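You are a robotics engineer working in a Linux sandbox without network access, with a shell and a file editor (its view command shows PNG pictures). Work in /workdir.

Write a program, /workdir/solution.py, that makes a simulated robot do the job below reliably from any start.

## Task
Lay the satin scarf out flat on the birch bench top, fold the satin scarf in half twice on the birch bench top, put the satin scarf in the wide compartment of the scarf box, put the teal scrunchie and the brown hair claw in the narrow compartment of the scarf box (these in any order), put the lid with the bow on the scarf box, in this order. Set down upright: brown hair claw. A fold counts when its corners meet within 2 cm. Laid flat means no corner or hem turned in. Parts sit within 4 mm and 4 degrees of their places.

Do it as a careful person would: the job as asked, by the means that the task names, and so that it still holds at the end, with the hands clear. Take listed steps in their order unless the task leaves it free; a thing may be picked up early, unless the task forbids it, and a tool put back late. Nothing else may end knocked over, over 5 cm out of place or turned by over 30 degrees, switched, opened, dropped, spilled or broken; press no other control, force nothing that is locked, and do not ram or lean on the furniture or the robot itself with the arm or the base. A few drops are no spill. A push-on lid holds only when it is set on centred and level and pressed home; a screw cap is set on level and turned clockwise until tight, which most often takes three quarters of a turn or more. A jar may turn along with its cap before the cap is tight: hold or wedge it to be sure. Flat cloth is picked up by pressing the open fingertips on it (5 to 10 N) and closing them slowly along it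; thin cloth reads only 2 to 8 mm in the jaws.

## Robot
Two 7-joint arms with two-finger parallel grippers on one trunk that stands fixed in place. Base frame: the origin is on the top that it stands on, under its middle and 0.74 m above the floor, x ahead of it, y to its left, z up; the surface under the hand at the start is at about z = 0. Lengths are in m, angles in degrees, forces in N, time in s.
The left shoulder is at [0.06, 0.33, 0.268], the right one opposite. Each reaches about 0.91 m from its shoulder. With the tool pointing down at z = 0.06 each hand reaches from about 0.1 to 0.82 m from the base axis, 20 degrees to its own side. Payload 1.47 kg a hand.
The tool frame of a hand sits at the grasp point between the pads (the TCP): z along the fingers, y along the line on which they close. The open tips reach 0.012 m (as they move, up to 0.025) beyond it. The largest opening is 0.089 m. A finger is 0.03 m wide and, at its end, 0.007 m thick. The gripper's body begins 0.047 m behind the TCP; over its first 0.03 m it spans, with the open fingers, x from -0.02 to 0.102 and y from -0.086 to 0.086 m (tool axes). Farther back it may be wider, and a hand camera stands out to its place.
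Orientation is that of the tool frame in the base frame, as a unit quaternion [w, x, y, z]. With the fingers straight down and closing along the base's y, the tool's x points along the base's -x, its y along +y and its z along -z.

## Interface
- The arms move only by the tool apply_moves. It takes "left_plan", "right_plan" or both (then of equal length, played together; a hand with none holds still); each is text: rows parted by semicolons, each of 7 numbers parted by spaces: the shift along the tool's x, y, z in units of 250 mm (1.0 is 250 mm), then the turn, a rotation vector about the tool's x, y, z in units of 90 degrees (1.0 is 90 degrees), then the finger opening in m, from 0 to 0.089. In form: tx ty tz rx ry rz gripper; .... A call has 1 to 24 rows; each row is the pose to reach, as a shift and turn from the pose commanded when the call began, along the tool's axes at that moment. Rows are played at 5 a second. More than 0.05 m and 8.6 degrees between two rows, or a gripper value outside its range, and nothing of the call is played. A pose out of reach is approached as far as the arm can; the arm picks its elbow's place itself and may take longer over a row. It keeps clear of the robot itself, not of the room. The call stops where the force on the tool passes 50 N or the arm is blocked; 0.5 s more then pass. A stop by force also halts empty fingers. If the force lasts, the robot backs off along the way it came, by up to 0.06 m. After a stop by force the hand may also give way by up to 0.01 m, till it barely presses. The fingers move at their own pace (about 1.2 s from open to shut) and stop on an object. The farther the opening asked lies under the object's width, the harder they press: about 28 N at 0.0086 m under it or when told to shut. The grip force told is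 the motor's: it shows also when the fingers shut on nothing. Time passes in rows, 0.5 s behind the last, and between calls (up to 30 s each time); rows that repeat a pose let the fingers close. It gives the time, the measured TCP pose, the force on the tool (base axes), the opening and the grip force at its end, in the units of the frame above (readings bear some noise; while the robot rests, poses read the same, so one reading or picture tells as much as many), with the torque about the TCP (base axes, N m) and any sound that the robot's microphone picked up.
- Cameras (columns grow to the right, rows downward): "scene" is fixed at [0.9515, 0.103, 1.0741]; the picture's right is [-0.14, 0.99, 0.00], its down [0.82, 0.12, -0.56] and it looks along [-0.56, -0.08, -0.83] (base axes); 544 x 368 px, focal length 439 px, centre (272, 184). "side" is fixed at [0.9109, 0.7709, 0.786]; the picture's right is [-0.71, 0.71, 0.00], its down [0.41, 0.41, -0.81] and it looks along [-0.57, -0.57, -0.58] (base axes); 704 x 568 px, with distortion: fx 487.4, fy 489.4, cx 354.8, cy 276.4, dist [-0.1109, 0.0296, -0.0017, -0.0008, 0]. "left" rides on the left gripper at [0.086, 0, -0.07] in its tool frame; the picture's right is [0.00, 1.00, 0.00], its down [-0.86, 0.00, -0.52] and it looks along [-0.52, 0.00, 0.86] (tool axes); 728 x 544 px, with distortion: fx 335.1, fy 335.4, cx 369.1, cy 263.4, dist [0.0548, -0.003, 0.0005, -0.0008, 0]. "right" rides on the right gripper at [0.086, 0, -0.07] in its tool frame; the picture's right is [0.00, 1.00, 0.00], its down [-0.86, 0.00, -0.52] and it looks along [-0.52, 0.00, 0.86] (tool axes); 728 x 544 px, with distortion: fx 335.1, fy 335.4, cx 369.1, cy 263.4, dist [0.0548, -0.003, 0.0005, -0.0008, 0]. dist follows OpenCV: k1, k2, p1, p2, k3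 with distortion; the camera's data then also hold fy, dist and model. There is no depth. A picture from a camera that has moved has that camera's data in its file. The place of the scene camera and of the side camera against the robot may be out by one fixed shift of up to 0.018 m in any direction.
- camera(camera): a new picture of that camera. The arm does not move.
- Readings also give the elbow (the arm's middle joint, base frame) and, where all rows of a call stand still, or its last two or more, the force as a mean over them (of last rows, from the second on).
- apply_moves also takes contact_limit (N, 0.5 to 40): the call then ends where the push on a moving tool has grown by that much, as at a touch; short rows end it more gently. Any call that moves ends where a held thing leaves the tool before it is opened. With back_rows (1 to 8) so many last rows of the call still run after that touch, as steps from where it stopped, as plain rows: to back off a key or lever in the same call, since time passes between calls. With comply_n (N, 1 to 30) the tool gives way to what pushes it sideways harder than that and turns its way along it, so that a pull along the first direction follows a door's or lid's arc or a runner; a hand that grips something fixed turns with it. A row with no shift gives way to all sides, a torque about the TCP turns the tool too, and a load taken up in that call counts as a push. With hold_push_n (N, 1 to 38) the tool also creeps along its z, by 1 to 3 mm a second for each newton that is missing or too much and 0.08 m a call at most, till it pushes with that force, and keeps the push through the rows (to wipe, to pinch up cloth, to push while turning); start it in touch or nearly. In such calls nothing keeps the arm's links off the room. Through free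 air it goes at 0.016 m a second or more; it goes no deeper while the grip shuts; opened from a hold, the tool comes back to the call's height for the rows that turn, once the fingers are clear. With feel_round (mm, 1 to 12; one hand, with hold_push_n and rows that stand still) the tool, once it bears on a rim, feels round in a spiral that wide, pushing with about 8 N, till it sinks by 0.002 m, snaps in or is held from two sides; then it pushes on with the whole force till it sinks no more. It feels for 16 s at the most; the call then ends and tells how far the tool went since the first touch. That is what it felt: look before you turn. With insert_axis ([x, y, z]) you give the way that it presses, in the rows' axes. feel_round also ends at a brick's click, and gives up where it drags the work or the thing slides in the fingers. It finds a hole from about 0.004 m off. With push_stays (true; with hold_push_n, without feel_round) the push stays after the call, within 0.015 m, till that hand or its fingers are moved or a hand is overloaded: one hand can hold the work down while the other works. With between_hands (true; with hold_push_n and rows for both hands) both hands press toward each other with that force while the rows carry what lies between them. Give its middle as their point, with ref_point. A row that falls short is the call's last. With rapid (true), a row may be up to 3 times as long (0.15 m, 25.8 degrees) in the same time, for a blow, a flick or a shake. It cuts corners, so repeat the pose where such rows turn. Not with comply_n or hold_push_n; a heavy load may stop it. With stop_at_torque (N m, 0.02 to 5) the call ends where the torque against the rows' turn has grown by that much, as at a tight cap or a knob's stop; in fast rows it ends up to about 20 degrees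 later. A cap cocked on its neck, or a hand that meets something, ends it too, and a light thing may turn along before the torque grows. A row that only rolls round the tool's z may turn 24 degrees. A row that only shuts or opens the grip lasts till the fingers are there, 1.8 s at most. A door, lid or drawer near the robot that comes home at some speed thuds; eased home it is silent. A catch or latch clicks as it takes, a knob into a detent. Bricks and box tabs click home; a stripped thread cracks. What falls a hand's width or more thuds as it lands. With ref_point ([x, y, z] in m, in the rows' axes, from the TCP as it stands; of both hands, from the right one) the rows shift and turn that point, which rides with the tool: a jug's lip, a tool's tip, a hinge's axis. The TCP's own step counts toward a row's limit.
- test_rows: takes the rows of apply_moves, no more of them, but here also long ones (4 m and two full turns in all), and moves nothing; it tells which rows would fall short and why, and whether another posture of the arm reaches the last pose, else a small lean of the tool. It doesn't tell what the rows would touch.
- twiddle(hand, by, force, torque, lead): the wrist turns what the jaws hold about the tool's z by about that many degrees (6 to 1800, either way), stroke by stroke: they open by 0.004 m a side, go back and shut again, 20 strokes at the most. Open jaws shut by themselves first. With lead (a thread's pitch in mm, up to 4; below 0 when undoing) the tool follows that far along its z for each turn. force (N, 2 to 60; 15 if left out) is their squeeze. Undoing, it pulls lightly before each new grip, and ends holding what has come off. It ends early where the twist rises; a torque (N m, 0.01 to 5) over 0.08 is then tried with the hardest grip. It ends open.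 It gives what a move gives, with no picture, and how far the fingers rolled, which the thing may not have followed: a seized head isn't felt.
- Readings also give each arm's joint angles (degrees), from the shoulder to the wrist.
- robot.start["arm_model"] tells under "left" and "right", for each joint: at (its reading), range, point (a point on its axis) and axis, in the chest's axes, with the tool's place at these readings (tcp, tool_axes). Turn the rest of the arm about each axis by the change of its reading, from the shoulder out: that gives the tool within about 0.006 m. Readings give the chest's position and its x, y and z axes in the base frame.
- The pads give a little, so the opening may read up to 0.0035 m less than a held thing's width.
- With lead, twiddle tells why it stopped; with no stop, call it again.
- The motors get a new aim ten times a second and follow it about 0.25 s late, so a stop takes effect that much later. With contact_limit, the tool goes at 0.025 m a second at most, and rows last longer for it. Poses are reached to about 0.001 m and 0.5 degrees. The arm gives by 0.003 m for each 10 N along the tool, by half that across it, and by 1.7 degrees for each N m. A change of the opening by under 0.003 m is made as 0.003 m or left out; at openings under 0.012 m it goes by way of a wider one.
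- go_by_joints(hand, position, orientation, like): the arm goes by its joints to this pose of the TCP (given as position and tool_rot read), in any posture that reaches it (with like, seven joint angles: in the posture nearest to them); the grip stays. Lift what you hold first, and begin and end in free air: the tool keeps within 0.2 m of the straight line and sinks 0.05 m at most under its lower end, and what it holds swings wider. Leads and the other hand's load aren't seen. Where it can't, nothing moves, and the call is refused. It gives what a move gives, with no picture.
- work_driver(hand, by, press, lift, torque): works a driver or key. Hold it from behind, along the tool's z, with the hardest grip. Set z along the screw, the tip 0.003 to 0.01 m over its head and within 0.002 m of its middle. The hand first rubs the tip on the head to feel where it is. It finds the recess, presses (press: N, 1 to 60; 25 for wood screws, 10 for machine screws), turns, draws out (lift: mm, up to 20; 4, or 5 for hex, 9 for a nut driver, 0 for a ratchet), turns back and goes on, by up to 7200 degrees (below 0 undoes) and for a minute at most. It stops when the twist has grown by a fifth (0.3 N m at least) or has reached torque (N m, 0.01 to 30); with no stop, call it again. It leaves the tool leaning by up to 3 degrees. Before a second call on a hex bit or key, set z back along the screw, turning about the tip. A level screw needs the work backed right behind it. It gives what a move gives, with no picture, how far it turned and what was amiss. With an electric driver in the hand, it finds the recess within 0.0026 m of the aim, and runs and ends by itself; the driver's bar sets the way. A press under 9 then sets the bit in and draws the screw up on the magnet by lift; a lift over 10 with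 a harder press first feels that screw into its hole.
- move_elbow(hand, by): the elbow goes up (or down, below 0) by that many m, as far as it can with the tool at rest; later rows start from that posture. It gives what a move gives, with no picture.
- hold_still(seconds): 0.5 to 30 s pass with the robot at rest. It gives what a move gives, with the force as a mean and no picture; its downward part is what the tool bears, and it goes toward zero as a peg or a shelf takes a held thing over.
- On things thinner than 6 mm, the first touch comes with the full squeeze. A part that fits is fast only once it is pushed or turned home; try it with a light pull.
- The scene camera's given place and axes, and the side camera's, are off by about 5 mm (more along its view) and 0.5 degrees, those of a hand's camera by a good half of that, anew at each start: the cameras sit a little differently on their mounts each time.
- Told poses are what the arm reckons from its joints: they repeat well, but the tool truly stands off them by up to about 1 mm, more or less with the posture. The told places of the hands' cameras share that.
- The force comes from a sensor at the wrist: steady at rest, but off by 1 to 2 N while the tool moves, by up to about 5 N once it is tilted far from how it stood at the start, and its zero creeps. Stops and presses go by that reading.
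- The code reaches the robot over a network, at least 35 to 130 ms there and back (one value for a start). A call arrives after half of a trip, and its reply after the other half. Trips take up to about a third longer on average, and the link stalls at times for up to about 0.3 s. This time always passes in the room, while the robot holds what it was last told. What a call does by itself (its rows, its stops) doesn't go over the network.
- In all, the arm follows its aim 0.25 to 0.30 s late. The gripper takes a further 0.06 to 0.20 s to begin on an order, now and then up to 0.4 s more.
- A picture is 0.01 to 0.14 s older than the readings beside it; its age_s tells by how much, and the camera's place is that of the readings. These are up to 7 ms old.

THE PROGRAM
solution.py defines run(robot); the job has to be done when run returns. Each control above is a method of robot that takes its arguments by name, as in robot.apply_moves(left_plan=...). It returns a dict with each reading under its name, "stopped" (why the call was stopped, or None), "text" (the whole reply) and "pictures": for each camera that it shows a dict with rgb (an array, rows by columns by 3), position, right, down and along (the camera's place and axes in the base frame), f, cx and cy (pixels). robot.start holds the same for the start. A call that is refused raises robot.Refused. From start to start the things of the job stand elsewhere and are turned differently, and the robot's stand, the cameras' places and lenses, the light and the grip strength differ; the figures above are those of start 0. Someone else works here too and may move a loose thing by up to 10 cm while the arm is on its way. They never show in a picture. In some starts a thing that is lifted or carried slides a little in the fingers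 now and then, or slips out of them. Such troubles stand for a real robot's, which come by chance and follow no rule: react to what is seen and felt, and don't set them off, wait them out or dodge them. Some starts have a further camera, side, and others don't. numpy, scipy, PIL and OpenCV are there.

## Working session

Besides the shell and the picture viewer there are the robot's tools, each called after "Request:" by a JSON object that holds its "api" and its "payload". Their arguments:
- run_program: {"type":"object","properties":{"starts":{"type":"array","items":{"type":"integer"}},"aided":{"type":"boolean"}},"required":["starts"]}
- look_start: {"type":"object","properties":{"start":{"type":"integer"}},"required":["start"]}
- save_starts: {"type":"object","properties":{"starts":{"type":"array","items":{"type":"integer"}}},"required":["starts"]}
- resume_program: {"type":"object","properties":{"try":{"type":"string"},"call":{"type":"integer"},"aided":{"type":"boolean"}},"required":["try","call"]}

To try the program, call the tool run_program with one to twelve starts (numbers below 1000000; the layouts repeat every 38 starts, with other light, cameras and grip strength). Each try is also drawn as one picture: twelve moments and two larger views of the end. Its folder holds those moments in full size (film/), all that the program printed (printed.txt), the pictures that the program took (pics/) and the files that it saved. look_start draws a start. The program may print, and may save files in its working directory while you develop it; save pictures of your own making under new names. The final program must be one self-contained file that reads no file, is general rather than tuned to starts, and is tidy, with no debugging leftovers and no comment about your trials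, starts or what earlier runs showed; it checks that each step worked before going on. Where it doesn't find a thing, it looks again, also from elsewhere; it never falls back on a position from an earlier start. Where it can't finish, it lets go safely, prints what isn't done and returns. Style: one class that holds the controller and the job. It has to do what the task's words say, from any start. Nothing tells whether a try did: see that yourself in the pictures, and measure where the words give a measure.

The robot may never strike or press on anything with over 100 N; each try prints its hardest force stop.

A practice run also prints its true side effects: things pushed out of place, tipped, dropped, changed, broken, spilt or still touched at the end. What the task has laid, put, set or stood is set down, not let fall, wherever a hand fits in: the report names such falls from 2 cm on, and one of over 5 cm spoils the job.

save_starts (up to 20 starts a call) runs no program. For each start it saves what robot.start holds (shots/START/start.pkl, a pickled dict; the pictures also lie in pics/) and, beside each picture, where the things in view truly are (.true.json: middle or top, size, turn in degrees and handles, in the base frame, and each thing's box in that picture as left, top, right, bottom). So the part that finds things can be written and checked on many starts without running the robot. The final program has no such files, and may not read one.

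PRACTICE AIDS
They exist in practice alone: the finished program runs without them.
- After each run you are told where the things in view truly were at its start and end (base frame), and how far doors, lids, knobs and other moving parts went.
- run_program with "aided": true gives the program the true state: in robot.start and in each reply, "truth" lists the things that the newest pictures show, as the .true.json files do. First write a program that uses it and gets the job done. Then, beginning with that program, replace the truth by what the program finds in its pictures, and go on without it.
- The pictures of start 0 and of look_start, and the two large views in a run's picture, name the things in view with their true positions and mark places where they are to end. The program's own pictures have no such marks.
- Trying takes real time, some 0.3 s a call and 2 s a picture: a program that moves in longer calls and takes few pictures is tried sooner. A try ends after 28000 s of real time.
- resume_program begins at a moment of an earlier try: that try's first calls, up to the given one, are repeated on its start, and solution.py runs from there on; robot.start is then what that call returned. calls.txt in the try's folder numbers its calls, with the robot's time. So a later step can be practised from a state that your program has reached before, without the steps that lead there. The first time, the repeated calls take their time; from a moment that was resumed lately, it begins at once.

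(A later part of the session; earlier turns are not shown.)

```bash
cd /workdir/dev; cat src/f_cloth.py; cat wrap.py
```

```text
    # ---- Handling cloth. A grip is a place and the way along the jaws that points into the cloth.

    @staticmethod
    def pinch_poses(place, inward):
        """Poses, with their costs, that pinch at a place; the hand may lean about the line of its jaws."""
        ridge = leftward(inward)
        return [(0.06 * abs(lean), pose(place - np.sign(lean) * 0.6 * TIP_HALF_WIDTH * ridge,
                                        TIP_HALF_WIDTH * np.sin(np.radians(abs(lean))), heading(ridge), lean * ridge))
                for lean in (0, 9, -9, 18, -18)]

    def pinch(self, poses, bite, tries=1, thickness=0.0):
        """Pinch up cloth at the given poses; gives the hands that hold some."""
        self.travel({hand: shifted(poses[hand], z=CLEAR_HEIGHT) for hand in poses}, bite)
        empty = list(poses)
        for attempt in range(tries):
            if attempt:
                bite += 0.016
                self.set_jaws(empty, bite)
            self.move({hand: [shifted(poses[hand], z=z + thickness) for z in (0.015, 0.002)] for hand in empty})
            openings = np.r_[bite, np.linspace(bite, 0.013, 4), 0, 0]
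            if not self.play({hand: [self.aim[hand]] * len(openings) for hand in empty},
                             {hand: openings for hand in empty}, hold_push_n=PINCH_PUSH):
                self.set_jaws(empty, 0.0)
            self.move({hand: shifted(self.aim[hand], z=0.012) for hand in empty}, step=0.006)
            empty = [hand for hand in poses if not self.holding([hand])]
            if not empty:
                break
        return self.holding(poses)

    def holding(self, hands):
        return [hand for hand in hands if 0.0009 < self.gap(hand) < 0.02]

    def let_go(self, outward, opening):
        """Open the jaws low over the cloth, giving the bite back outward, and rise."""
        steps = ((0.15, 0), (0.35, 0), (0.5, 0), (0.6, 0.005), (0.6, 0.02), (0.6, 0.05), (0.6, CLEAR_HEIGHT))
        rows = {hand: [shifted(self.aim[hand], share * out * opening, z) for share, z in steps]
                for hand, out in outward.items()}
        if not self.play(rows, {hand: opening for hand in outward}):
            self.set_jaws(outward, opening)

    def carry_path(self, hand, grip, middle, lay, stretch=1.0):
        """From a grip, up till the cloth hangs free, round to the start of the lay, and down so that it trails out."""
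        slope = np.array([[-lay.hang - 0.06, lay.hang + 0.02], [0.015 - lay.hang, lay.hang - 0.03],
                          [-lay.hang / 2, lay.hang / 2 - 0.008], [-0.028, 0.025], [0, 0.007]])
        lifted = np.linspace(middle, self.scarf_place, 3)
        middles = np.vstack([lifted[1:], np.linspace(lifted[-1], lay.end + slope[0, 0] * lay.ahead, 5)[1:],
                             lay.end + slope[:, :1] * lay.ahead])
        heights = np.r_[lay.top / 2, [lay.top] * 5, slope[:, 1] + lay.floor]
        turns = lay.turn * np.r_[0, np.linspace(0, 1, 5), [1] * 5]
        aside = stretch * length(grip[:2] - middle)
        outward = way(heading(grip[:2] - middle) + turns)
        places = middles + aside * outward
        leans = self.easy_lean(hand, places, heights) + outward * (aside > 0.02) * 300 * over(0.09, aside)
        leans[-2:] += lay.lean * lay.ahead
        return np.vstack([grip, np.c_[places, heights, grip[3] + turns, leans]])

    def plan_carry(self, grips, lays):
        """The cost, the grip poses by hand and the lay that are easiest, from a list of (cost, lay)."""
        middle = np.mean([place for place, _ in grips.values()], axis=0)
        best = (np.inf, None, None)
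        for cost, lay in sorted(lays, key=lambda entry: entry[0]):
            if cost < best[0]:
                strain, paths = self.easiest({hand: [(extra, self.carry_path(hand, grip, middle, lay))
                                                     for extra, grip in self.pinch_poses(*grips[hand])] for hand in grips})
                if cost + strain < best[0]:
                    best = (cost + strain, {hand: path[0] for hand, path in paths.items()}, lay)
        return best

    def carry(self, poses, lay, stretch=0.98, taut=False, opening=BITE):
        """Carry the pinched cloth, lay it down and let go. False if a hand lost it or fell short on the way."""
        middle = np.mean([grip[:2] for grip in poses.values()], axis=0)

        def follow(first, last, **options):
            paths = {hand: self.carry_path(hand, poses[hand], middle, lay, stretch)[first:last] for hand in poses}
            return self.holding(poses) == list(poses) and self.move(paths, **options)

        going = True
        if taut:
            going = follow(1, 3, step=0.04, rest=2)
            if going:
                stretch = self.pull_taut() / length(poses["left"][:2] - poses["right"][:2])
        if going and follow(3 if taut else 1, 7, step=0.04) and follow(7, None) and self.holding(poses) == list(poses):
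            self.let_go({hand: self.along_jaws(hand, lay.ahead) for hand in poses}, opening)
            self.scarf_place = lay.end - lay.ahead * (lay.hang / 2 - 0.015)
            return True
        self.put_cloth_down()
        return False

    def pull_taut(self):
        """Part the hands till the hem between them is straight; gives a width at which it is just slack."""
        def between():
            return self.aim["left"][:2] - self.aim["right"][:2]

        def tension():
            return (self.force("right") - self.force("left"))[:2] @ unit(between()) / 2

        for _ in range(2):
            room = SCARF - 0.06 - length(between())
            if tension() > 0.8 or room < 0.003 or len(self.holding(HANDS)) < 2:
                break
            self.move({hand: shifted(self.aim[hand], SIDE[hand] * unit(between()) * room / 2) for hand in HANDS},
                      step=0.004, contact_limit=1.5)
        return length(between()) - (0.004 + 0.0008 * tension()) * (tension() > 0.8)

    def diagonal_lays(self, inward):
        """The lays that trail the scarf from one corner across the work area."""
        lays = []
        for ahead in way(self.work_turn + np.arange(45, 360, 90)):
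            turn = wrap(heading(-ahead) - heading(inward))
            lay = Lay(self.work_place + 0.2 * ahead, ahead, np.clip(turn, -90, 90), 0.36, 0.46)
            lays.append((0.004 * abs(turn), lay))
        return lays

    def put_cloth_down(self):
        """Lay down whatever cloth is still held, in the work area if the arms get there."""
        hands = self.holding(HANDS)
        if len(hands) == 1 and self.aim[hands[0]][2] > 0.03:
            hand, other = hands[0], OTHER[hands[0]]
            away = unit(self.aim[other][:2] - self.aim[hand][:2])
            self.move({other: shifted(self.aim[other], 0.05 * away)}, openings={other: OPEN})
            self.play({other: self.route(other, self.rest_pose(other))}, rapid=True)
            self.scarf_place = self.aim[hand][:2]
            paths = [self.carry_path(hand, self.aim[hand], self.scarf_place, lay._replace(turn=0))[3:]
                     for _, lay in self.diagonal_lays(away)]
            self.move({hand: min(paths, key=lambda path: self.strain({hand: path}))})
        if hands and self.aim[hands[0]][2] > 0.03:
            shift = self.work_place - np.mean([self.aim[hand][:2] for hand in hands], axis=0)
            self.move({hand: shifted(self.aim[hand], shift, 0.02 - self.aim[hand][2]) for hand in hands})
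        self.set_jaws(HANDS, 0.05)
        self.scarf_place = self.work_place

    # ---- Laying the scarf flat

    @staticmethod
    def pairs_of(tips, outline):
        """Pairs of tips, in anticlockwise order, with the doubt that they are the two ends of one hem."""
        pairs = []
        for one, other in itertools.permutations(tips, 2):
            apart = length(one[2] - other[2])
            arc = np.roll(outline, -one[1], axis=0)[:(other[1] - one[1]) % len(outline)]
            if 0.13 < apart < SCARF + 0.02 and len(arc) < len(outline) / 2:
                bulge = over(cross(arc - one[2], unit(other[2] - one[2])), 0.008).mean()
                doubts = np.minimum(sorted([one[0], other[0]]), 2.5)
                pairs.append((doubts @ (1, 0.6) + 9 * over(SCARF - 0.015, apart) + bulge / 0.02, one, other))
        return sorted(pairs, key=lambda pair: pair[0])

    def plan_spread(self, tips):
        """Plan to hang the scarf from one tip, or two in anticlockwise order, and lay it out with the same face up."""
        grips = [(place + GRIP_DEPTH * inward, inward) for _, _, place, inward in tips]
        if len(tips) == 1:
            lays = self.diagonal_lays(grips[0][1])
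        else:
            lays = []
            for ahead in way(self.work_turn + np.arange(0, 360, 90)):
                turn = wrap(heading(-ahead) - heading(leftward(grips[1][0] - grips[0][0])))
                lays.append((0.003 * abs(turn), Lay(self.work_place + 0.148 * ahead, ahead, turn, 0.325, 0.39)))
        return min((self.plan_carry(dict(zip(hands, grips)), lays) for hands in (HANDS, HANDS[::-1])),
                   key=lambda plan: plan[0])

    def spread_once(self, outline, picture, unrest):
        tips = [tip for tip in self.tips_of(outline, picture) if self.room_to_pinch(tip[2], tip[3])][:9]
        choices = self.pairs_of(tips, outline)[:7] + [(6 + tip[0], tip) for tip in tips[:4]]
        choices = [(doubt + unrest * self.chance.random(), chosen) for doubt, *chosen in choices]
        best = (np.inf,)
        for doubt, chosen in sorted(choices, key=lambda choice: choice[0]):
            if doubt < best[0]:
                strain, poses, lay = self.plan_spread(chosen)
                if strain < MAX_STRAIN and doubt + strain / 4 < best[0]:
                    best = (doubt + strain / 4, chosen, poses, lay)
        if len(best) > 1:
            self.spread(*best[1:])

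    def spread(self, tips, poses, lay):
        slack = len(tips) == 2 and length(tips[0][2] - tips[1][2]) < SCARF - 0.015
        if self.pinch(poses, BITE + 0.006 * slack, 2) == list(poses):
            self.carry(poses, lay, taut=slack)
        else:
            self.set_jaws(poses, BITE)

    def lay_flat(self):
        for attempt in range(7):
            outline, picture = self.look_at_scarf()
            if self.lies_flat(outline):
                return outline
            self.spread_once(outline, picture, 0.4 * over(attempt, 2))
        raise Unfinished("the scarf does not lie flat")


import os,re,time,pickle,traceback,builtins
_log=open('log.txt','w',buffering=1)
def log(*a):
    builtins.print(*[np.round(x,3).tolist() if isinstance(x,(np.ndarray,float)) else x for x in a],file=_log)
class Spy:
    def __init__(s,robot):
        s.r=robot;s.start=dict(robot.start);s.Refused=robot.Refused;s.n=0;s.T={};s.t0=time.time();s.note(s.start)
        if 'left_position' not in s.start: s.start.update(robot.hold_still(seconds=.5))
        s.start.setdefault('arm_model',{'left':{'point':[[.06,.33,0]]},'right':{'point':[[.06,-.33,0]]}})
        s.t=s.start['time_s']
    def note(s,r):
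        for t in r.get('truth',[]): s.T[t['name']]=t
    def camera(s,camera):
        r=s.r.camera(camera=camera);s.n+=1;s.note(r);p=dict(r['pictures'][camera],camera=camera,truth=dict(s.T))
        cv2.imwrite('p%03d_%s.png'%(s.n,camera),p.pop('rgb')[...,::-1]);pickle.dump(p,open('p%03d_%s.pkl'%(s.n,camera),'wb'))
        t=s.T.get('satin scarf',{})
        log('  pic',s.n,camera,t.get('own_corners'),t.get('lies_open'),t.get('top_z'));return r
    def __getattr__(s,name):
        def call(**k):
            w=time.time();r=getattr(s.r,name)(**k);s.n+=1
            if 'time_s' in r:
                hs=[h for h in HANDS if h+'_plan' in k] or HANDS
                log('    #%d %s rows %d %s t=%.0f dt=%.1f w=%.0f'%(s.n,name[:5],k.get(hs[0]+'_plan','').count(';')+1,{a:b for a,b in k.items() if 'plan' not in a} or '',r['time_s'],r['time_s']-s.t,time.time()-w),
                    *['|%s %s F%s gap %s/%s J%s'%(h[0],np.round(r[h+'_position'],3).tolist(),r[h+'_wrist_force'],r[h+'_finger_gap'],r[h+'_finger_force'],np.int32(r[h+'_joint angles']).tolist()) for h in hs])
                s.t=r['time_s']
                x=[l for l in r['text'].split('\n') if not re.match(r'(left_|right_|chest|time_s|left joints|right joints)',l)]
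                if x: log('   !',s.n,' / '.join(x)[:260])
            return r
        return call
def traced(cls,names):
    for n in names:
        def mk(f,n):
            def g(self,*a,**k):
                log('>',n,'#%d'%self.robot.n);r=f(self,*a,**k)
                if r is not None and len(repr(r))<200: log('<',n,r)
                return r
            return g
        if hasattr(cls,n): setattr(cls,n,mk(getattr(cls,n),n))
def run(robot):
    start=int(re.findall(r'start(\d+)',os.getcwd())[0]);spy=Spy(robot)
    try: main(spy,start)
    except Exception: log('CRASH',traceback.format_exc());builtins.print('crash')
    log('END t=%.0f wall=%.0f'%(spy.t,time.time()-spy.t0))
```

```bash
cd /workdir/dev; cat e5.py; cat sm.sh lg.sh t3.py common.py fake.py mont.py
```

```text
class Dev(ScarfJob):
    def room_to_pinch(s,place,inward):
        for n in('scarf box','scarf box lid','small dish'):
            t=s.robot.T.get(n)
            if t:
                for p in(place+.01*inward,place+.06*inward):
                    d=p-t['centre'][:2];a=way(t['yaw'])
                    if abs(d@a)<t['size'][0]/2+.015 and abs(d@leftward(a))<t['size'][1]/2+.015:return False
        return True
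    def lies_flat(s,o):
        c=s.corners_of(o);log('flat?',s.area(o)/.1225,length(c-np.roll(c,1,0)),length(c[:2]-c[2:]));return super().lies_flat(o)
    def spread(s,tips,poses,lay):
        C=np.array(s.robot.T['satin scarf']['own_corners'])[:,:2]
        log('TWO',int(heading(lay.ahead)),int(lay.turn),*[(round(float(t[0]),1),int(length(C-t[2]).argmin()),round(float(length(C-t[2]).min()),3)) for t in tips]);return super().spread(tips,poses,lay)
    def pull_taut(s):
        w=super().pull_taut();log('TAUT',float(w));return w
    def pinch(s,poses,*a,**k):
        r=super().pinch(poses,*a,**k);log('HELD',*['%.1f/%.0f'%(s.gap(h)*1e3,s.state[h+'_finger_force']) for h in poses]);return r
    def let_go(s,o,op):
        if s.peek: s.picture(list(o)[0])
        super().let_go(o,op)
    peek=False
    def both(s,grips,lays): return min((s.plan_carry(dict(zip(hs,grips)),lays) for hs in(HANDS,HANDS[::-1])),key=lambda p:p[0])
    def fold(s,C,first,bite,inset,lean,after):
        M=(C+np.roll(C,-1,0))/2;lines=[M[[0,2]],M[[1,3]]]
        if not first:lines=[min(lines,key=lambda l:length(l[0]-l[1]))]
        best=(np.inf,);A=way(np.arange(0,360,30.));nxt=[after(a) for a in A];log('next',np.array(nxt))
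        for a,b in lines:
            e=unit(b-a);n=leftward(e);lays=[]
            for ah,c in zip(A,nxt):
                turn=wrap(heading(ah)-heading(n),180);lays.append((c+.003*abs(turn),Lay(s.work_place+.07*ah,ah,turn,.16,.2,0 if first else .003,lean)))
            p=s.both([(a+inset*e,n),(b-inset*e,n)],lays)
            if p[0]<best[0]:best=p
        c,poses,lay=best;log('FOLD plan',c,lay)
        s.pinch(poses,bite,thickness=0 if first else .002);ok=s.carry(poses,lay,.99);return ok and lay
    def second_cost(s,ah):
        n=leftward(ah);return min(s.easiest({h:s.pinch_poses(s.work_place+k*.064*ah,n) for h,k in zip(hs,(1,-1))})[0] for hs in(HANDS,HANDS[::-1]))
    def plan_transfer(s,mid,u,v,kind,half=.088):
        """u: towards crease A; v: towards side D"""
        w=s.robot.T['wide compartment of the scarf box'];W=np.array(w['top'][:2])
        out={'A':u,'C':-u,'D':v,'B':-v,'G':unit(v-u)}[kind[0]];d=half*2**.5-.045 if kind[0]=='G' else half-.033
        grips=[(mid+d*out+k*(half-.024)*leftward(out),-out) for k in((1,-1) if kind[1]=='2' else (0,))];lays=[]
        for ah in way(w['yaw']+np.arange(0,360,90)+45*(kind[0]=='G')):
            turn=wrap(heading(ah)-heading(out));hang=.19 if kind[0]=='G' else .13
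            lays.append((.003*abs(turn),Lay(W+(d-.006)*ah,ah,turn,hang,hang+.08,.009,0)))
        return s.both(grips,lays) if len(grips)==2 else s.plan_carry({'left':grips[0]},lays)
traced(Dev,['put_cloth_down','look_at_scarf'])
def errs(j):
    C=np.array(j.robot.T['satin scarf']['own_corners']);return np.array([length(C[a]-C[b]) for a,b in((0,1),(1,2),(2,3),(3,0),(0,2),(1,3))])
STARTS=[3,10,18,19,27,28,32,35,15,9,11,6]
V3=['C1','C2','A2','A1','G1','C2','A2','C1','A1','G1','C1','A1']
def main(robot,start):
    j=Dev(robot);T=robot.T;k=STARTS.index(start%38)
    def ext(n,s):
        t=T[n];a=way(t['yaw']);return t['centre'][1]+s*(abs(a[1])*t['size'][0]+abs(a[0])*t['size'][1])/2
    t=T['scarf box lid'];yaw=t['yaw'];y2=yaw+wrap(90-yaw,180)
    c,P=j.easiest({'right':[(0,np.array([pose(t['centre'],.018,yaw),pose(t['centre'],.06,yaw),pose((.48,-.6),.06,y2),pose((.48,-.6),.019,y2)]))]});P=P['right']
    j.travel({'right':shifted(P[0],z=.07)},.05);j.move({'right':P[0]});j.set_jaws(['right'],0);j.move({'right':P[1:]});j.set_jaws(['right'],.05)
    j.work_place=np.array([.40,min(-.05,ext('scarf box',-1)-.25)]);j.work_turn=0;j.scarf_place=np.array(T['satin scarf']['centre'][:2])
    o=j.lay_flat();log('FLAT t=',robot.t);j.peek=True
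    v=((.036,.046)[k%2],(.02,.028)[k//2%2],(0,15)[k//6]);log('V1',v)
    def look(tag):
        o=j.look_at_scarf()[0];C=j.corners_of(o);log(tag,errs(j),'sides',length(np.roll(C,-1,0)-C),j.area(o)/.1225);return C
    j.fold(j.corners_of(o),True,*v,j.second_cost);C=look('ERR1')
    if np.sort(errs(j))[1]>.05:return
    kind=V3[k];j.scarf_place=j.work_place
    pre={round(float(heading(a))):j.plan_transfer(j.work_place,a,leftward(a),kind)[0] if kind[1]=='2' else 0 for a in way(np.arange(0,360,30.))};j.scarf_place=C.mean(0)
    lay=j.fold(C,False,v[0]+.004,.022,v[2],lambda a:pre[round(float(heading(a)))]);C=look('ERR2')
    if errs(j).max()>.06 or not lay:return
    mid=C.mean(0);N=unit((C+np.roll(C,-1,0))/2-mid);u=N[np.argmax(N@lay.ahead)];vv=leftward(u)*np.sign(leftward(u)@(np.array(T['satin scarf']['own_corners'])[:,:2].mean(0)-mid))
    c,poses,lay=j.plan_transfer(mid,u,vv,kind);log('V3',kind,c,lay)
    j.pinch(poses,.044,thickness=.004);j.picture('left');j.carry(poses,lay,.99,opening=.028)
    j.look_down(T['scarf box']['centre'][:2],.38,['left']);log('ERR3',errs(j))
#!/bin/bash
for d in /workdir/runs/$1*; do echo -n "== $(basename $d)"; grep -E '^(TWO|TAUT|flat\?|FLAT|V[123]|ERR|HELD|END|> put_cloth)|left the tool|blocked|other arm|reach' $d/log.txt | sed -E 's/flat\? ([0-9.]+).*/@A\1/; s/.*stopped in row ([0-9]+) \((.).*left the tool.*/LOST\2/; s/.*out of reach.*/REACH/; s/> put_cloth_down/PUT/; s/TWO //; s/^V/@V/; s/ Lay\(.*//; s/0\.([0-9])/.\1/g' | tr '\n' ' ' | sed 's/@/\n /g; s/, /,/g'; echo; done
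#!/bin/bash
# lg.sh run from to
awk -v a=$2 -v b=$3 '/^    #/{n=substr($1,2)+0} n>=a&&n<=b' /workdir/runs/$1/log.txt | sed -E 's/ J\[[^]]*\]//g; s/, /,/g; s/ apply rows/ r/; s/ dt=[0-9.]+ w=[0-9]+//; s/^ +//' | cut -c1-${4:-200}
import sys,os
from common import *
from job import *
class R: start=load(3)[0]
j=ScarfJob(R);ims=[];N=int(sys.argv[2]);W=float(sys.argv[3])
for f in [f for g in sys.argv[4:] for f in sorted(glob.glob('/workdir/runs/'+g+'*.pkl'))]:
    p=pickle.load(open(f,'rb'));im=cv2.imread(f[:-3]+'png');p['rgb']=im[...,::-1].copy()
    if p['position'][2]<.25 or p['camera'] not in HANDS: continue
    o,w=j.scarf_in(p)
    if o is None: continue
    c=np.array(cv2.minEnclosingCircle(o.astype(np.float32))[0]);K=N/W
    g=np.stack(np.meshgrid(c[0]+W/2-np.arange(N)/K,c[1]+W/2-np.arange(N)/K,indexing='ij'),-1)
    im=cv2.remap(im,j.to_pixels(p,g).astype(np.float32),None,cv2.INTER_LINEAR)
    P=lambda q:(int((c[1]+W/2-q[1])*K),int((c[0]+W/2-q[0])*K))
    for q in p['truth'].get('satin scarf',{}).get('own_corners',[]):cv2.circle(im,P(q),3,(0,0,255),1)
    cv2.putText(im,'%s %s'%(f.split('/')[3],os.path.basename(f)[:4]),(3,14),0,.45,(0,0,255),1);ims.append(im)
cv2.imwrite('m.png',grid(ims,int(sys.argv[1])))
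import pickle,numpy as np,json,sys,cv2,glob
def load(s):
    d=pickle.load(open(f'/workdir/shots/{s}/start.pkl','rb'))
    T={}
    for f in glob.glob(f'/workdir/shots/{s}/pics/*.true.json'):
        for t in json.load(open(f))['things']: T[t['name']]=t
    return d,T
def grid(ims,n):
    ims=list(ims)
    h=max(i.shape[0] for i in ims);w=max(i.shape[1] for i in ims)
    ims=[np.pad(i,((0,h-i.shape[0]),(0,w-i.shape[1]),(0,0))) for i in ims]
    while len(ims)%n: ims.append(ims[0]*0)
    return np.vstack([np.hstack(ims[i:i+n]) for i in range(0,len(ims),n)])
# kinematic stand-in: catches exceptions before a real run
import sys,os,re,types
from common import *
from scipy.spatial.transform import Rotation as R
import importlib.util
s=int(sys.argv[1]);os.makedirs('/tmp/f_start%d'%s,exist_ok=True);os.chdir('/tmp/f_start%d'%s)
sp=importlib.util.spec_from_file_location('sol','/workdir/solution.py');m=importlib.util.module_from_spec(sp);sys.dont_write_bytecode=True;sp.loader.exec_module(m)
d,T=load(s)
class F:
    Refused=RuntimeError
    def __init__(s): s.start=dict(d,truth=list(T.values()));s.st={k:v for k,v in d.items() if k!='pictures'}
    def apply_moves(s,**k):
        st=dict(s.st,stopped=None,text='')
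        for h in('left','right'):
            if h+'_plan' in k:
                rows=np.array([[float(x) for x in r.split()] for r in k[h+'_plan'].split(';')]);assert len(rows)<=24
                z=np.vstack([np.zeros(7),rows]);f=3 if k.get('rapid') else 1;rr=R.from_rotvec(z[:,3:6]*np.pi/2)
                a=np.linalg.norm(np.diff(z[:,:3],axis=0),axis=1).max()*.25;b=np.degrees((rr[:-1].inv()*rr[1:]).magnitude().max())
                assert a<=.05*f and b<=8.6*f,(a,b)
                q=R.from_quat(st[h+'_tool_rot'],scalar_first=True);st[h+'_position']=list(st[h+'_position']+q.apply(rows[-1,:3]*.25));st[h+'_tool_rot']=list((q*rr[-1]).as_quat(scalar_first=True))
                st[h+'_finger_gap']=max(rows[-1,6],.002);n=len(rows)
                J=list(st[h+'_joint angles']);sh=np.array([.06,.33*m.SIDE[h]])
                dy=np.degrees((q*rr[1:]*(q*rr[:-1]).inv()).as_rotvec()[:,2].sum())-(m.heading(np.array(st[h+'_position'][:2])-sh)-m.heading(np.array(s.st[h+'_position'][:2])-sh))
                J[6]+=m.SIDE[h]*dy;st[h+'_joint angles']=J
        st['time_s']+=.2*n+.6;s.st=st;return st
    def camera(s,camera): return {'pictures':d['pictures']}
n=[0]
def look(self):
    n[0]+=1
    if n[0]==1:
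        f=sorted(glob.glob('/workdir/runs/007_start%d/p010*.pkl'%s))[0];p=pickle.load(open(f,'rb'));p['rgb']=cv2.imread(f[:-3]+'png')[...,::-1].copy();return self.scarf_in(p)[0],p
    a,b={2:(.175,.175),3:(.175,.088)}.get(n[0],(.088,.088));return self.work_place+np.array([[a,b],[-a,b],[-a,-b],[a,-b]]),None
m.Dev.look_at_scarf=look;m.errs=lambda j:np.zeros(6)
m.run(F());os.system("grep -v '^    #' log.txt | cut -c1-220|grep -v '^  pic'")
import sys,glob,os
from common import *
# mont.py rundir ncols scale patterns...
d,n,s=sys.argv[1],int(sys.argv[2]),float(sys.argv[3])
fs=[f for p in sys.argv[4:] for f in sorted(glob.glob(f'/workdir/runs/{d}*/{p}')) if f.endswith(('.png','.jpg'))]
ims=[]
for f in fs:
    im=cv2.imread(f);k=s if s<10 else s/im.shape[1];im=cv2.resize(im,None,fx=k,fy=k,interpolation=cv2.INTER_AREA if k<1 else cv2.INTER_CUBIC);cv2.putText(im,f.split('/')[3]+' '+os.path.basename(f)[:-4],(3,14),0,.45,(0,0,255),1);ims.append(im)
g=grid(ims,n);cv2.imwrite('/workdir/dev/m.png',g);print(len(fs),g.shape)
```

```bash
cd /workdir; for s in 3 11 35 18 19 32; do echo "== $s"; grep -E "^V1" runs/008_start$s/log.txt;  grep -B3 -E "^ERR1" runs/008_start$s/log.txt | grep pic | tail -1; grep -E "^FOLD plan" runs/008_start$s/log.txt | sed -E 's/array|np.float64//g' | cut -c1-140; awk '/^ERR1/{f=1} f&&/hold_push/{print; getline; print; exit}' runs/008_start$s/log.txt | sed -E 's/ J\[[^]]*\]//g; s/, /,/g' | cut -c1-230; done; ls runs/008_start18 runs/008_start18/film | head -50; sed -n 45,48p runs/008_start18/calls.txt | cut -c1-300
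```

```text
== 3
V1 (0.036, 0.02, 0)
  pic 69 right [[0.209, -0.041, 0.008], [0.507, -0.214, 0.002], [0.507, -0.211, 0.0], [0.205, -0.037, 0.0]] 0.5 0.016
FOLD plan 1.625 Lay(end=([0.435     , 0.01062178]), ahead=([0.5      , 0.8660254]), turn=(-28.17940821100577), hang=0.16, top=0.2, floor=0, 
FOLD plan 2.044 Lay(end=([ 0.33937822, -0.015     ]), ahead=([-0.8660254,  0.5      ]), turn=(1.429845783518715), hang=0.16, top=0.2, floor=
    #72 apply rows 7 {'hold_push_n': 7} t=220 dt=12.7 w=74 |l [0.436,0.0,0.028] F[-0.1,-0.4,7.4] gap 0.0036/7.9 |r [0.372,-0.104,0.026] F[-0.4,0.2,5.8] gap 0.0019/27.9
    #73 apply rows 2  t=221 dt=1.0 w=10 |l [0.434,0.001,0.035] F[-0.6,0.2,-0.4] gap 0.0032/6.9 |r [0.37,-0.104,0.035] F[-0.1,-0.1,-0.2] gap 0.0019/28.3
== 11
V1 (0.036, 0.028, 15)
  pic 45 left [[0.498, -0.214, 0.001], [0.504, -0.211, 0.0], [0.2, -0.031, 0.0], [0.198, -0.037, 0.002]] 0.5 0.014
FOLD plan 1.591 Lay(end=([0.435     , 0.01062178]), ahead=([0.5      , 0.8660254]), turn=(-33.957066180999), hang=0.16, top=0.2, floor=0, le
FOLD plan 1.955 Lay(end=([ 0.435     , -0.11062178]), ahead=([ 0.5      , -0.8660254]), turn=(-29.486746408103528), hang=0.16, top=0.2, floo
    #48 apply rows 7 {'hold_push_n': 7} t=144 dt=12.4 w=144 |l [0.432,0.004,0.028] F[0.3,0.9,7.4] gap 0.0035/6.2 |r [0.365,-0.108,0.026] F[-0.3,0.4,6.8] gap 0.002/5.7
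    #49 apply rows 2  t=145 dt=1.0 w=14 |l [0.43,0.005,0.037] F[0.3,0.2,0.2] gap 0.0035/5.9 |r [0.364,-0.109,0.035] F[0.2,0.1,-0.3] gap 0.002/4.7
== 35
V1 (0.046, 0.028, 15)
  pic 73 left [[0.523, -0.266, 0.009], [0.523, -0.249, 0.0], [0.22, -0.081, 0.0], [0.21, -0.115, 0.001]] 0.53 0.019
FOLD plan 1.902 Lay(end=([ 0.435     , -0.04194321]), ahead=([0.5      , 0.8660254]), turn=(60.790153419576), hang=0.16, top=0.2, floor=0, l
FOLD plan 2.904 Lay(end=([ 0.33937822, -0.13756499]), ahead=([-0.8660254, -0.5      ]), turn=(55.49453936374903), hang=0.16, top=0.2, floor=
    #76 apply rows 7 {'hold_push_n': 7} t=212 dt=8.2 w=39 |l [0.44,-0.049,0.029] F[0.3,0.3,7.1] gap 0.0035/5.1 |r [0.382,-0.166,0.026] F[-1.6,-0.3,9.3] gap 0.0019/27.9
    #77 apply rows 2  t=213 dt=1.0 w=7 |l [0.437,-0.048,0.036] F[0.2,0.1,0.0] gap 0.0032/3.3 |r [0.38,-0.167,0.034] F[-0.2,-0.2,-0.5] gap 0.0019/28.1
== 18
V1 (0.036, 0.028, 0)
  pic 43 left [[0.569, -0.24, 0.001], [0.563, -0.241, 0.0], [0.39, 0.06, 0.002], [0.393, 0.062, 0.002]] 0.5 0.021
FOLD plan 1.766 Lay(end=([ 0.33937822, -0.16785161]), ahead=([-0.8660254, -0.5      ]), turn=(27.445382701637214), hang=0.16, top=0.2, floor
FOLD plan 5.247 Lay(end=([ 0.33937822, -0.09785161]), ahead=([-0.8660254,  0.5      ]), turn=(30.01409581531206), hang=0.16, top=0.2, floor=
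    #46 apply rows 7 {'hold_push_n': 7} t=132 dt=8.3 w=73 |l [0.46,-0.104,0.029] F[0.1,-0.1,7.5] gap 0.0024/23.2 |r [0.347,-0.167,0.026] F[-0.7,0.0,7.3] gap 0.0031/4.7
    #47 apply rows 2  t=133 dt=1.0 w=13 |l [0.458,-0.102,0.036] F[0.3,-0.5,-0.2] gap 0.002/23.4 |r [0.345,-0.167,0.035] F[-0.3,0.1,-0.1] gap 0.0031/4.8
== 19
V1 (0.046, 0.028, 0)
  pic 56 left [[0.485, -0.235, 0.006], [0.49, 0.115, 0.001], [0.483, 0.115, 0.0], [0.483, -0.235, 0.0]] 0.49 0.015
FOLD plan 1.608 Lay(end=([ 0.33      , -0.05668082]), ahead=([-1.0000000e+00,  1.2246468e-16]), turn=(-0.8545449607082105), hang=0.16, top=0
FOLD plan 2.083 Lay(end=([ 0.435     , -0.11730259]), ahead=([ 0.5      , -0.8660254]), turn=(31.449532050663095), hang=0.16, top=0.2, floor
    #60 apply rows 7 {'hold_push_n': 7} t=164 dt=8.4 w=54 |l [0.47,-0.065,0.03] F[-1.5,0.8,7.7] gap 0.0048/4.1 |r [0.344,-0.058,0.026] F[0.3,0.0,5.9] gap 0.0033/21.1
    #61 apply rows 2  t=165 dt=1.1 w=8 |l [0.468,-0.062,0.036] F[-1.6,1.0,-0.3] gap 0.0048/4.1 |r [0.342,-0.06,0.034] F[-0.2,0.0,-0.2] gap 0.0033/20.9
== 32
V1 (0.036, 0.028, 15)
  pic 42 left [[0.232, -0.043, 0.0], [0.576, -0.036, 0.001], [0.572, -0.036, 0.007], [0.23, -0.038, 0.004]] 0.49 0.015
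FOLD plan 1.78 Lay(end=([ 0.4       , -0.19651415]), ahead=([-1.8369702e-16, -1.0000000e+00]), turn=(1.9866121088311388), hang=0.16, top=0.2
FOLD plan 4.617 Lay(end=([ 0.365     , -0.18713593]), ahead=([-0.5      , -0.8660254]), turn=(59.087395451773716), hang=0.16, top=0.2, floor
    #45 apply rows 7 {'hold_push_n': 7} t=142 dt=8.4 w=98 |l [0.412,-0.06,0.027] F[0.0,-1.3,8.0] gap 0.0032/3.3 |r [0.414,-0.188,0.03] F[0.6,1.0,6.6] gap 0.0032/6.8
    #46 apply rows 2  t=143 dt=1.0 w=14 |l [0.41,-0.058,0.034] F[-0.1,-0.3,0.3] gap 0.0029/2.5 |r [0.412,-0.188,0.038] F[0.3,0.3,0.3] gap 0.0029/6.4
runs/008_start18:
calls.txt
film
film.png
log.txt
p007_left.pkl
p007_left.png
p020_left.pkl
p020_left.png
p033_right.pkl
p033_right.png
p040_left.pkl
p040_left.png
p043_left.pkl
p043_left.png
p050_right.pkl
p050_right.png
p053_right.pkl
p053_right.png
p058_left.pkl
p058_left.png
p061_right.pkl
p061_right.png
p064_left.pkl
p064_left.png
pics
printed.txt
solution.py

runs/008_start18/film:
00_0s.png
01_13s.png
02_26s.png
03_41s.png
04_53s.png
05_72s.png
06_84s.png
07_105s.png
08_122s.png
09_140s.png
10_159s.png
11_172s.png
45 123.6 s apply_moves
46 131.9 s apply_moves
47 132.9 s apply_moves
48 137.2 s apply_moves
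```

```bash
cd /workdir; grep -n -B6 -A3 "hold_push" dev/e4.py dev/e3.py dev/base1.py | cut -c1-220 | head -50; grep -h hold_push runs/008_start1[18]/log.txt | sed -E 's/ J\[[^]]*\]//g; s/, /,/g' | cut -c1-200; python3 dev/mont.py 008_start18 3 0.6 'p043*' 'p050*' 'p053*' 'p058*' 'p061*' 'p064*'
```

```text
dev/base1.py-84-                plans[h + "_plan"] = "; ".join(text)
dev/base1.py-85-            t=time.time();ts=self.last['time_s']
dev/base1.py-86-            self.last = self.robot.apply_moves(**plans, **opts)
dev/base1.py-87-            print('   call rows',len(text),list(rows),opts,'sim %.1f wall %.1f'%(self.last['time_s']-ts,time.time()-t),[(np.round(self.measured(h)-rows[h][min(n,i+24)-1],3)[:3].tolist(),self.last[h+'_join
dev/base1.py-88-            for h, poses in rows.items():
dev/base1.py-89-                self.aim[h] = np.array(poses[min(n, i + 24) - 1], float)
dev/base1.py:90:                if self.last["stopped"] or "hold_push_n" in opts or h+' hand out of reach' in self.last['text']:
dev/base1.py-91-                    self.resync(h)
dev/base1.py-92-            if self.last["stopped"] or 'out of reach' in self.last['text']:
dev/base1.py-93-                print("STOP", self.last["stopped"])
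--
dev/base1.py-174-        c=max(cv2.findContours(m,cv2.RETR_EXTERNAL,cv2.CHAIN_APPROX_NONE)[0],key=cv2.contourArea)[:,0]
dev/base1.py-175-        return self.ground(pic,c,.001)
dev/base1.py-176-
dev/base1.py-177-    def pinch(self,P,g=.04,push=7,n=6):
dev/base1.py-178-        self.move(self.up(P,.07),grips={h:g for h in P},rapid=True)
dev/base1.py-179-        self.move({h:p+[0,0,.002+.012*np.sin(np.radians(np.linalg.norm(p[4:]))),0,0,0] for h,p in P.items()},step=.025)
dev/base1.py:180:        self.play({h:[self.aim[h]]*(n+3) for h in P},{h:np.r_[g,g,np.linspace(g,0,n+1)[1:],0] for h in P},hold_push_n=push)
dev/base1.py-181-        self.show('pinched',list(P))
dev/base1.py-182-
dev/base1.py-183-def path(L): return {h:[p[h] for p in L] for h in L[0]}
    #10 apply rows 7 {'hold_push_n': 7} t=25 dt=8.0 w=99 |l [0.197,-0.1,0.026] F[0.6,-0.2,6.3] gap 0.002/8.0 |r [0.384,-0.095,0.029] F[0.1,0.0,8.2] gap 0.0027/9.3
    #22 apply rows 7 {'hold_push_n': 7} t=68 dt=16.8 w=88 |l [0.553,0.035,0.026] F[-0.2,0.9,7.2] gap 0.0/0.5 |r [0.248,0.065,0.026] F[-0.5,0.1,7.5] gap 0.002/24.0
    #26 apply rows 7 {'hold_push_n': 7} t=80 dt=8.1 w=35 |l [0.552,0.034,0.026] F[-2.3,0.2,6.7] gap 0.0025/6.2
    #38 apply rows 7 {'hold_push_n': 7} t=114 dt=8.2 w=47 |l [0.243,-0.051,0.026] F[0.0,1.3,8.6] gap 0.002/24.2 |r [0.536,-0.03,0.026] F[-0.6,-0.5,7.4] gap 0.002/24.3
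    #48 apply rows 7 {'hold_push_n': 7} t=144 dt=12.4 w=144 |l [0.432,0.004,0.028] F[0.3,0.9,7.4] gap 0.0035/6.2 |r [0.365,-0.108,0.026] F[-0.3,0.4,6.8] gap 0.002/5.7
    #10 apply rows 7 {'hold_push_n': 7} t=26 dt=8.1 w=111 |l [0.223,-0.019,0.026] F[0.6,-0.1,7.6] gap 0.0027/8.7 |r [0.437,-0.033,0.027] F[-1.1,-0.9,7.6] gap 0.0027/6.5
    #23 apply rows 7 {'hold_push_n': 7} t=63 dt=8.7 w=50 |l [0.387,0.05,0.025] F[-0.1,0.0,8.0] gap 0.0/23.4 |r [0.334,-0.235,0.026] F[-0.8,0.5,7.4] gap 0.002/28.0
    #27 apply rows 7 {'hold_push_n': 7} t=72 dt=4.5 w=31 |l [0.387,0.05,0.026] F[0.2,-0.2,7.9] gap 0.0017/28.4
    #36 apply rows 7 {'hold_push_n': 7} t=105 dt=12.5 w=66 |l [0.385,0.025,0.026] F[0.3,-0.2,7.1] gap 0.002/3.1 |r [0.399,-0.265,0.026] F[-0.1,1.0,6.7] gap 0.002/5.8
    #46 apply rows 7 {'hold_push_n': 7} t=132 dt=8.3 w=73 |l [0.46,-0.104,0.029] F[0.1,-0.1,7.5] gap 0.0024/23.2 |r [0.347,-0.167,0.026] F[-0.7,0.0,7.3] gap 0.0031/4.7
    #56 apply rows 7 {'hold_push_n': 7} t=159 dt=8.2 w=61 |l [0.393,-0.049,0.027] F[0.5,-0.2,6.5] gap 0.0024/12.3 |r [0.331,-0.157,0.026] F[-1.0,-0.4,8.7] gap 0.0024/27.8
6 (652, 1311, 3)
```

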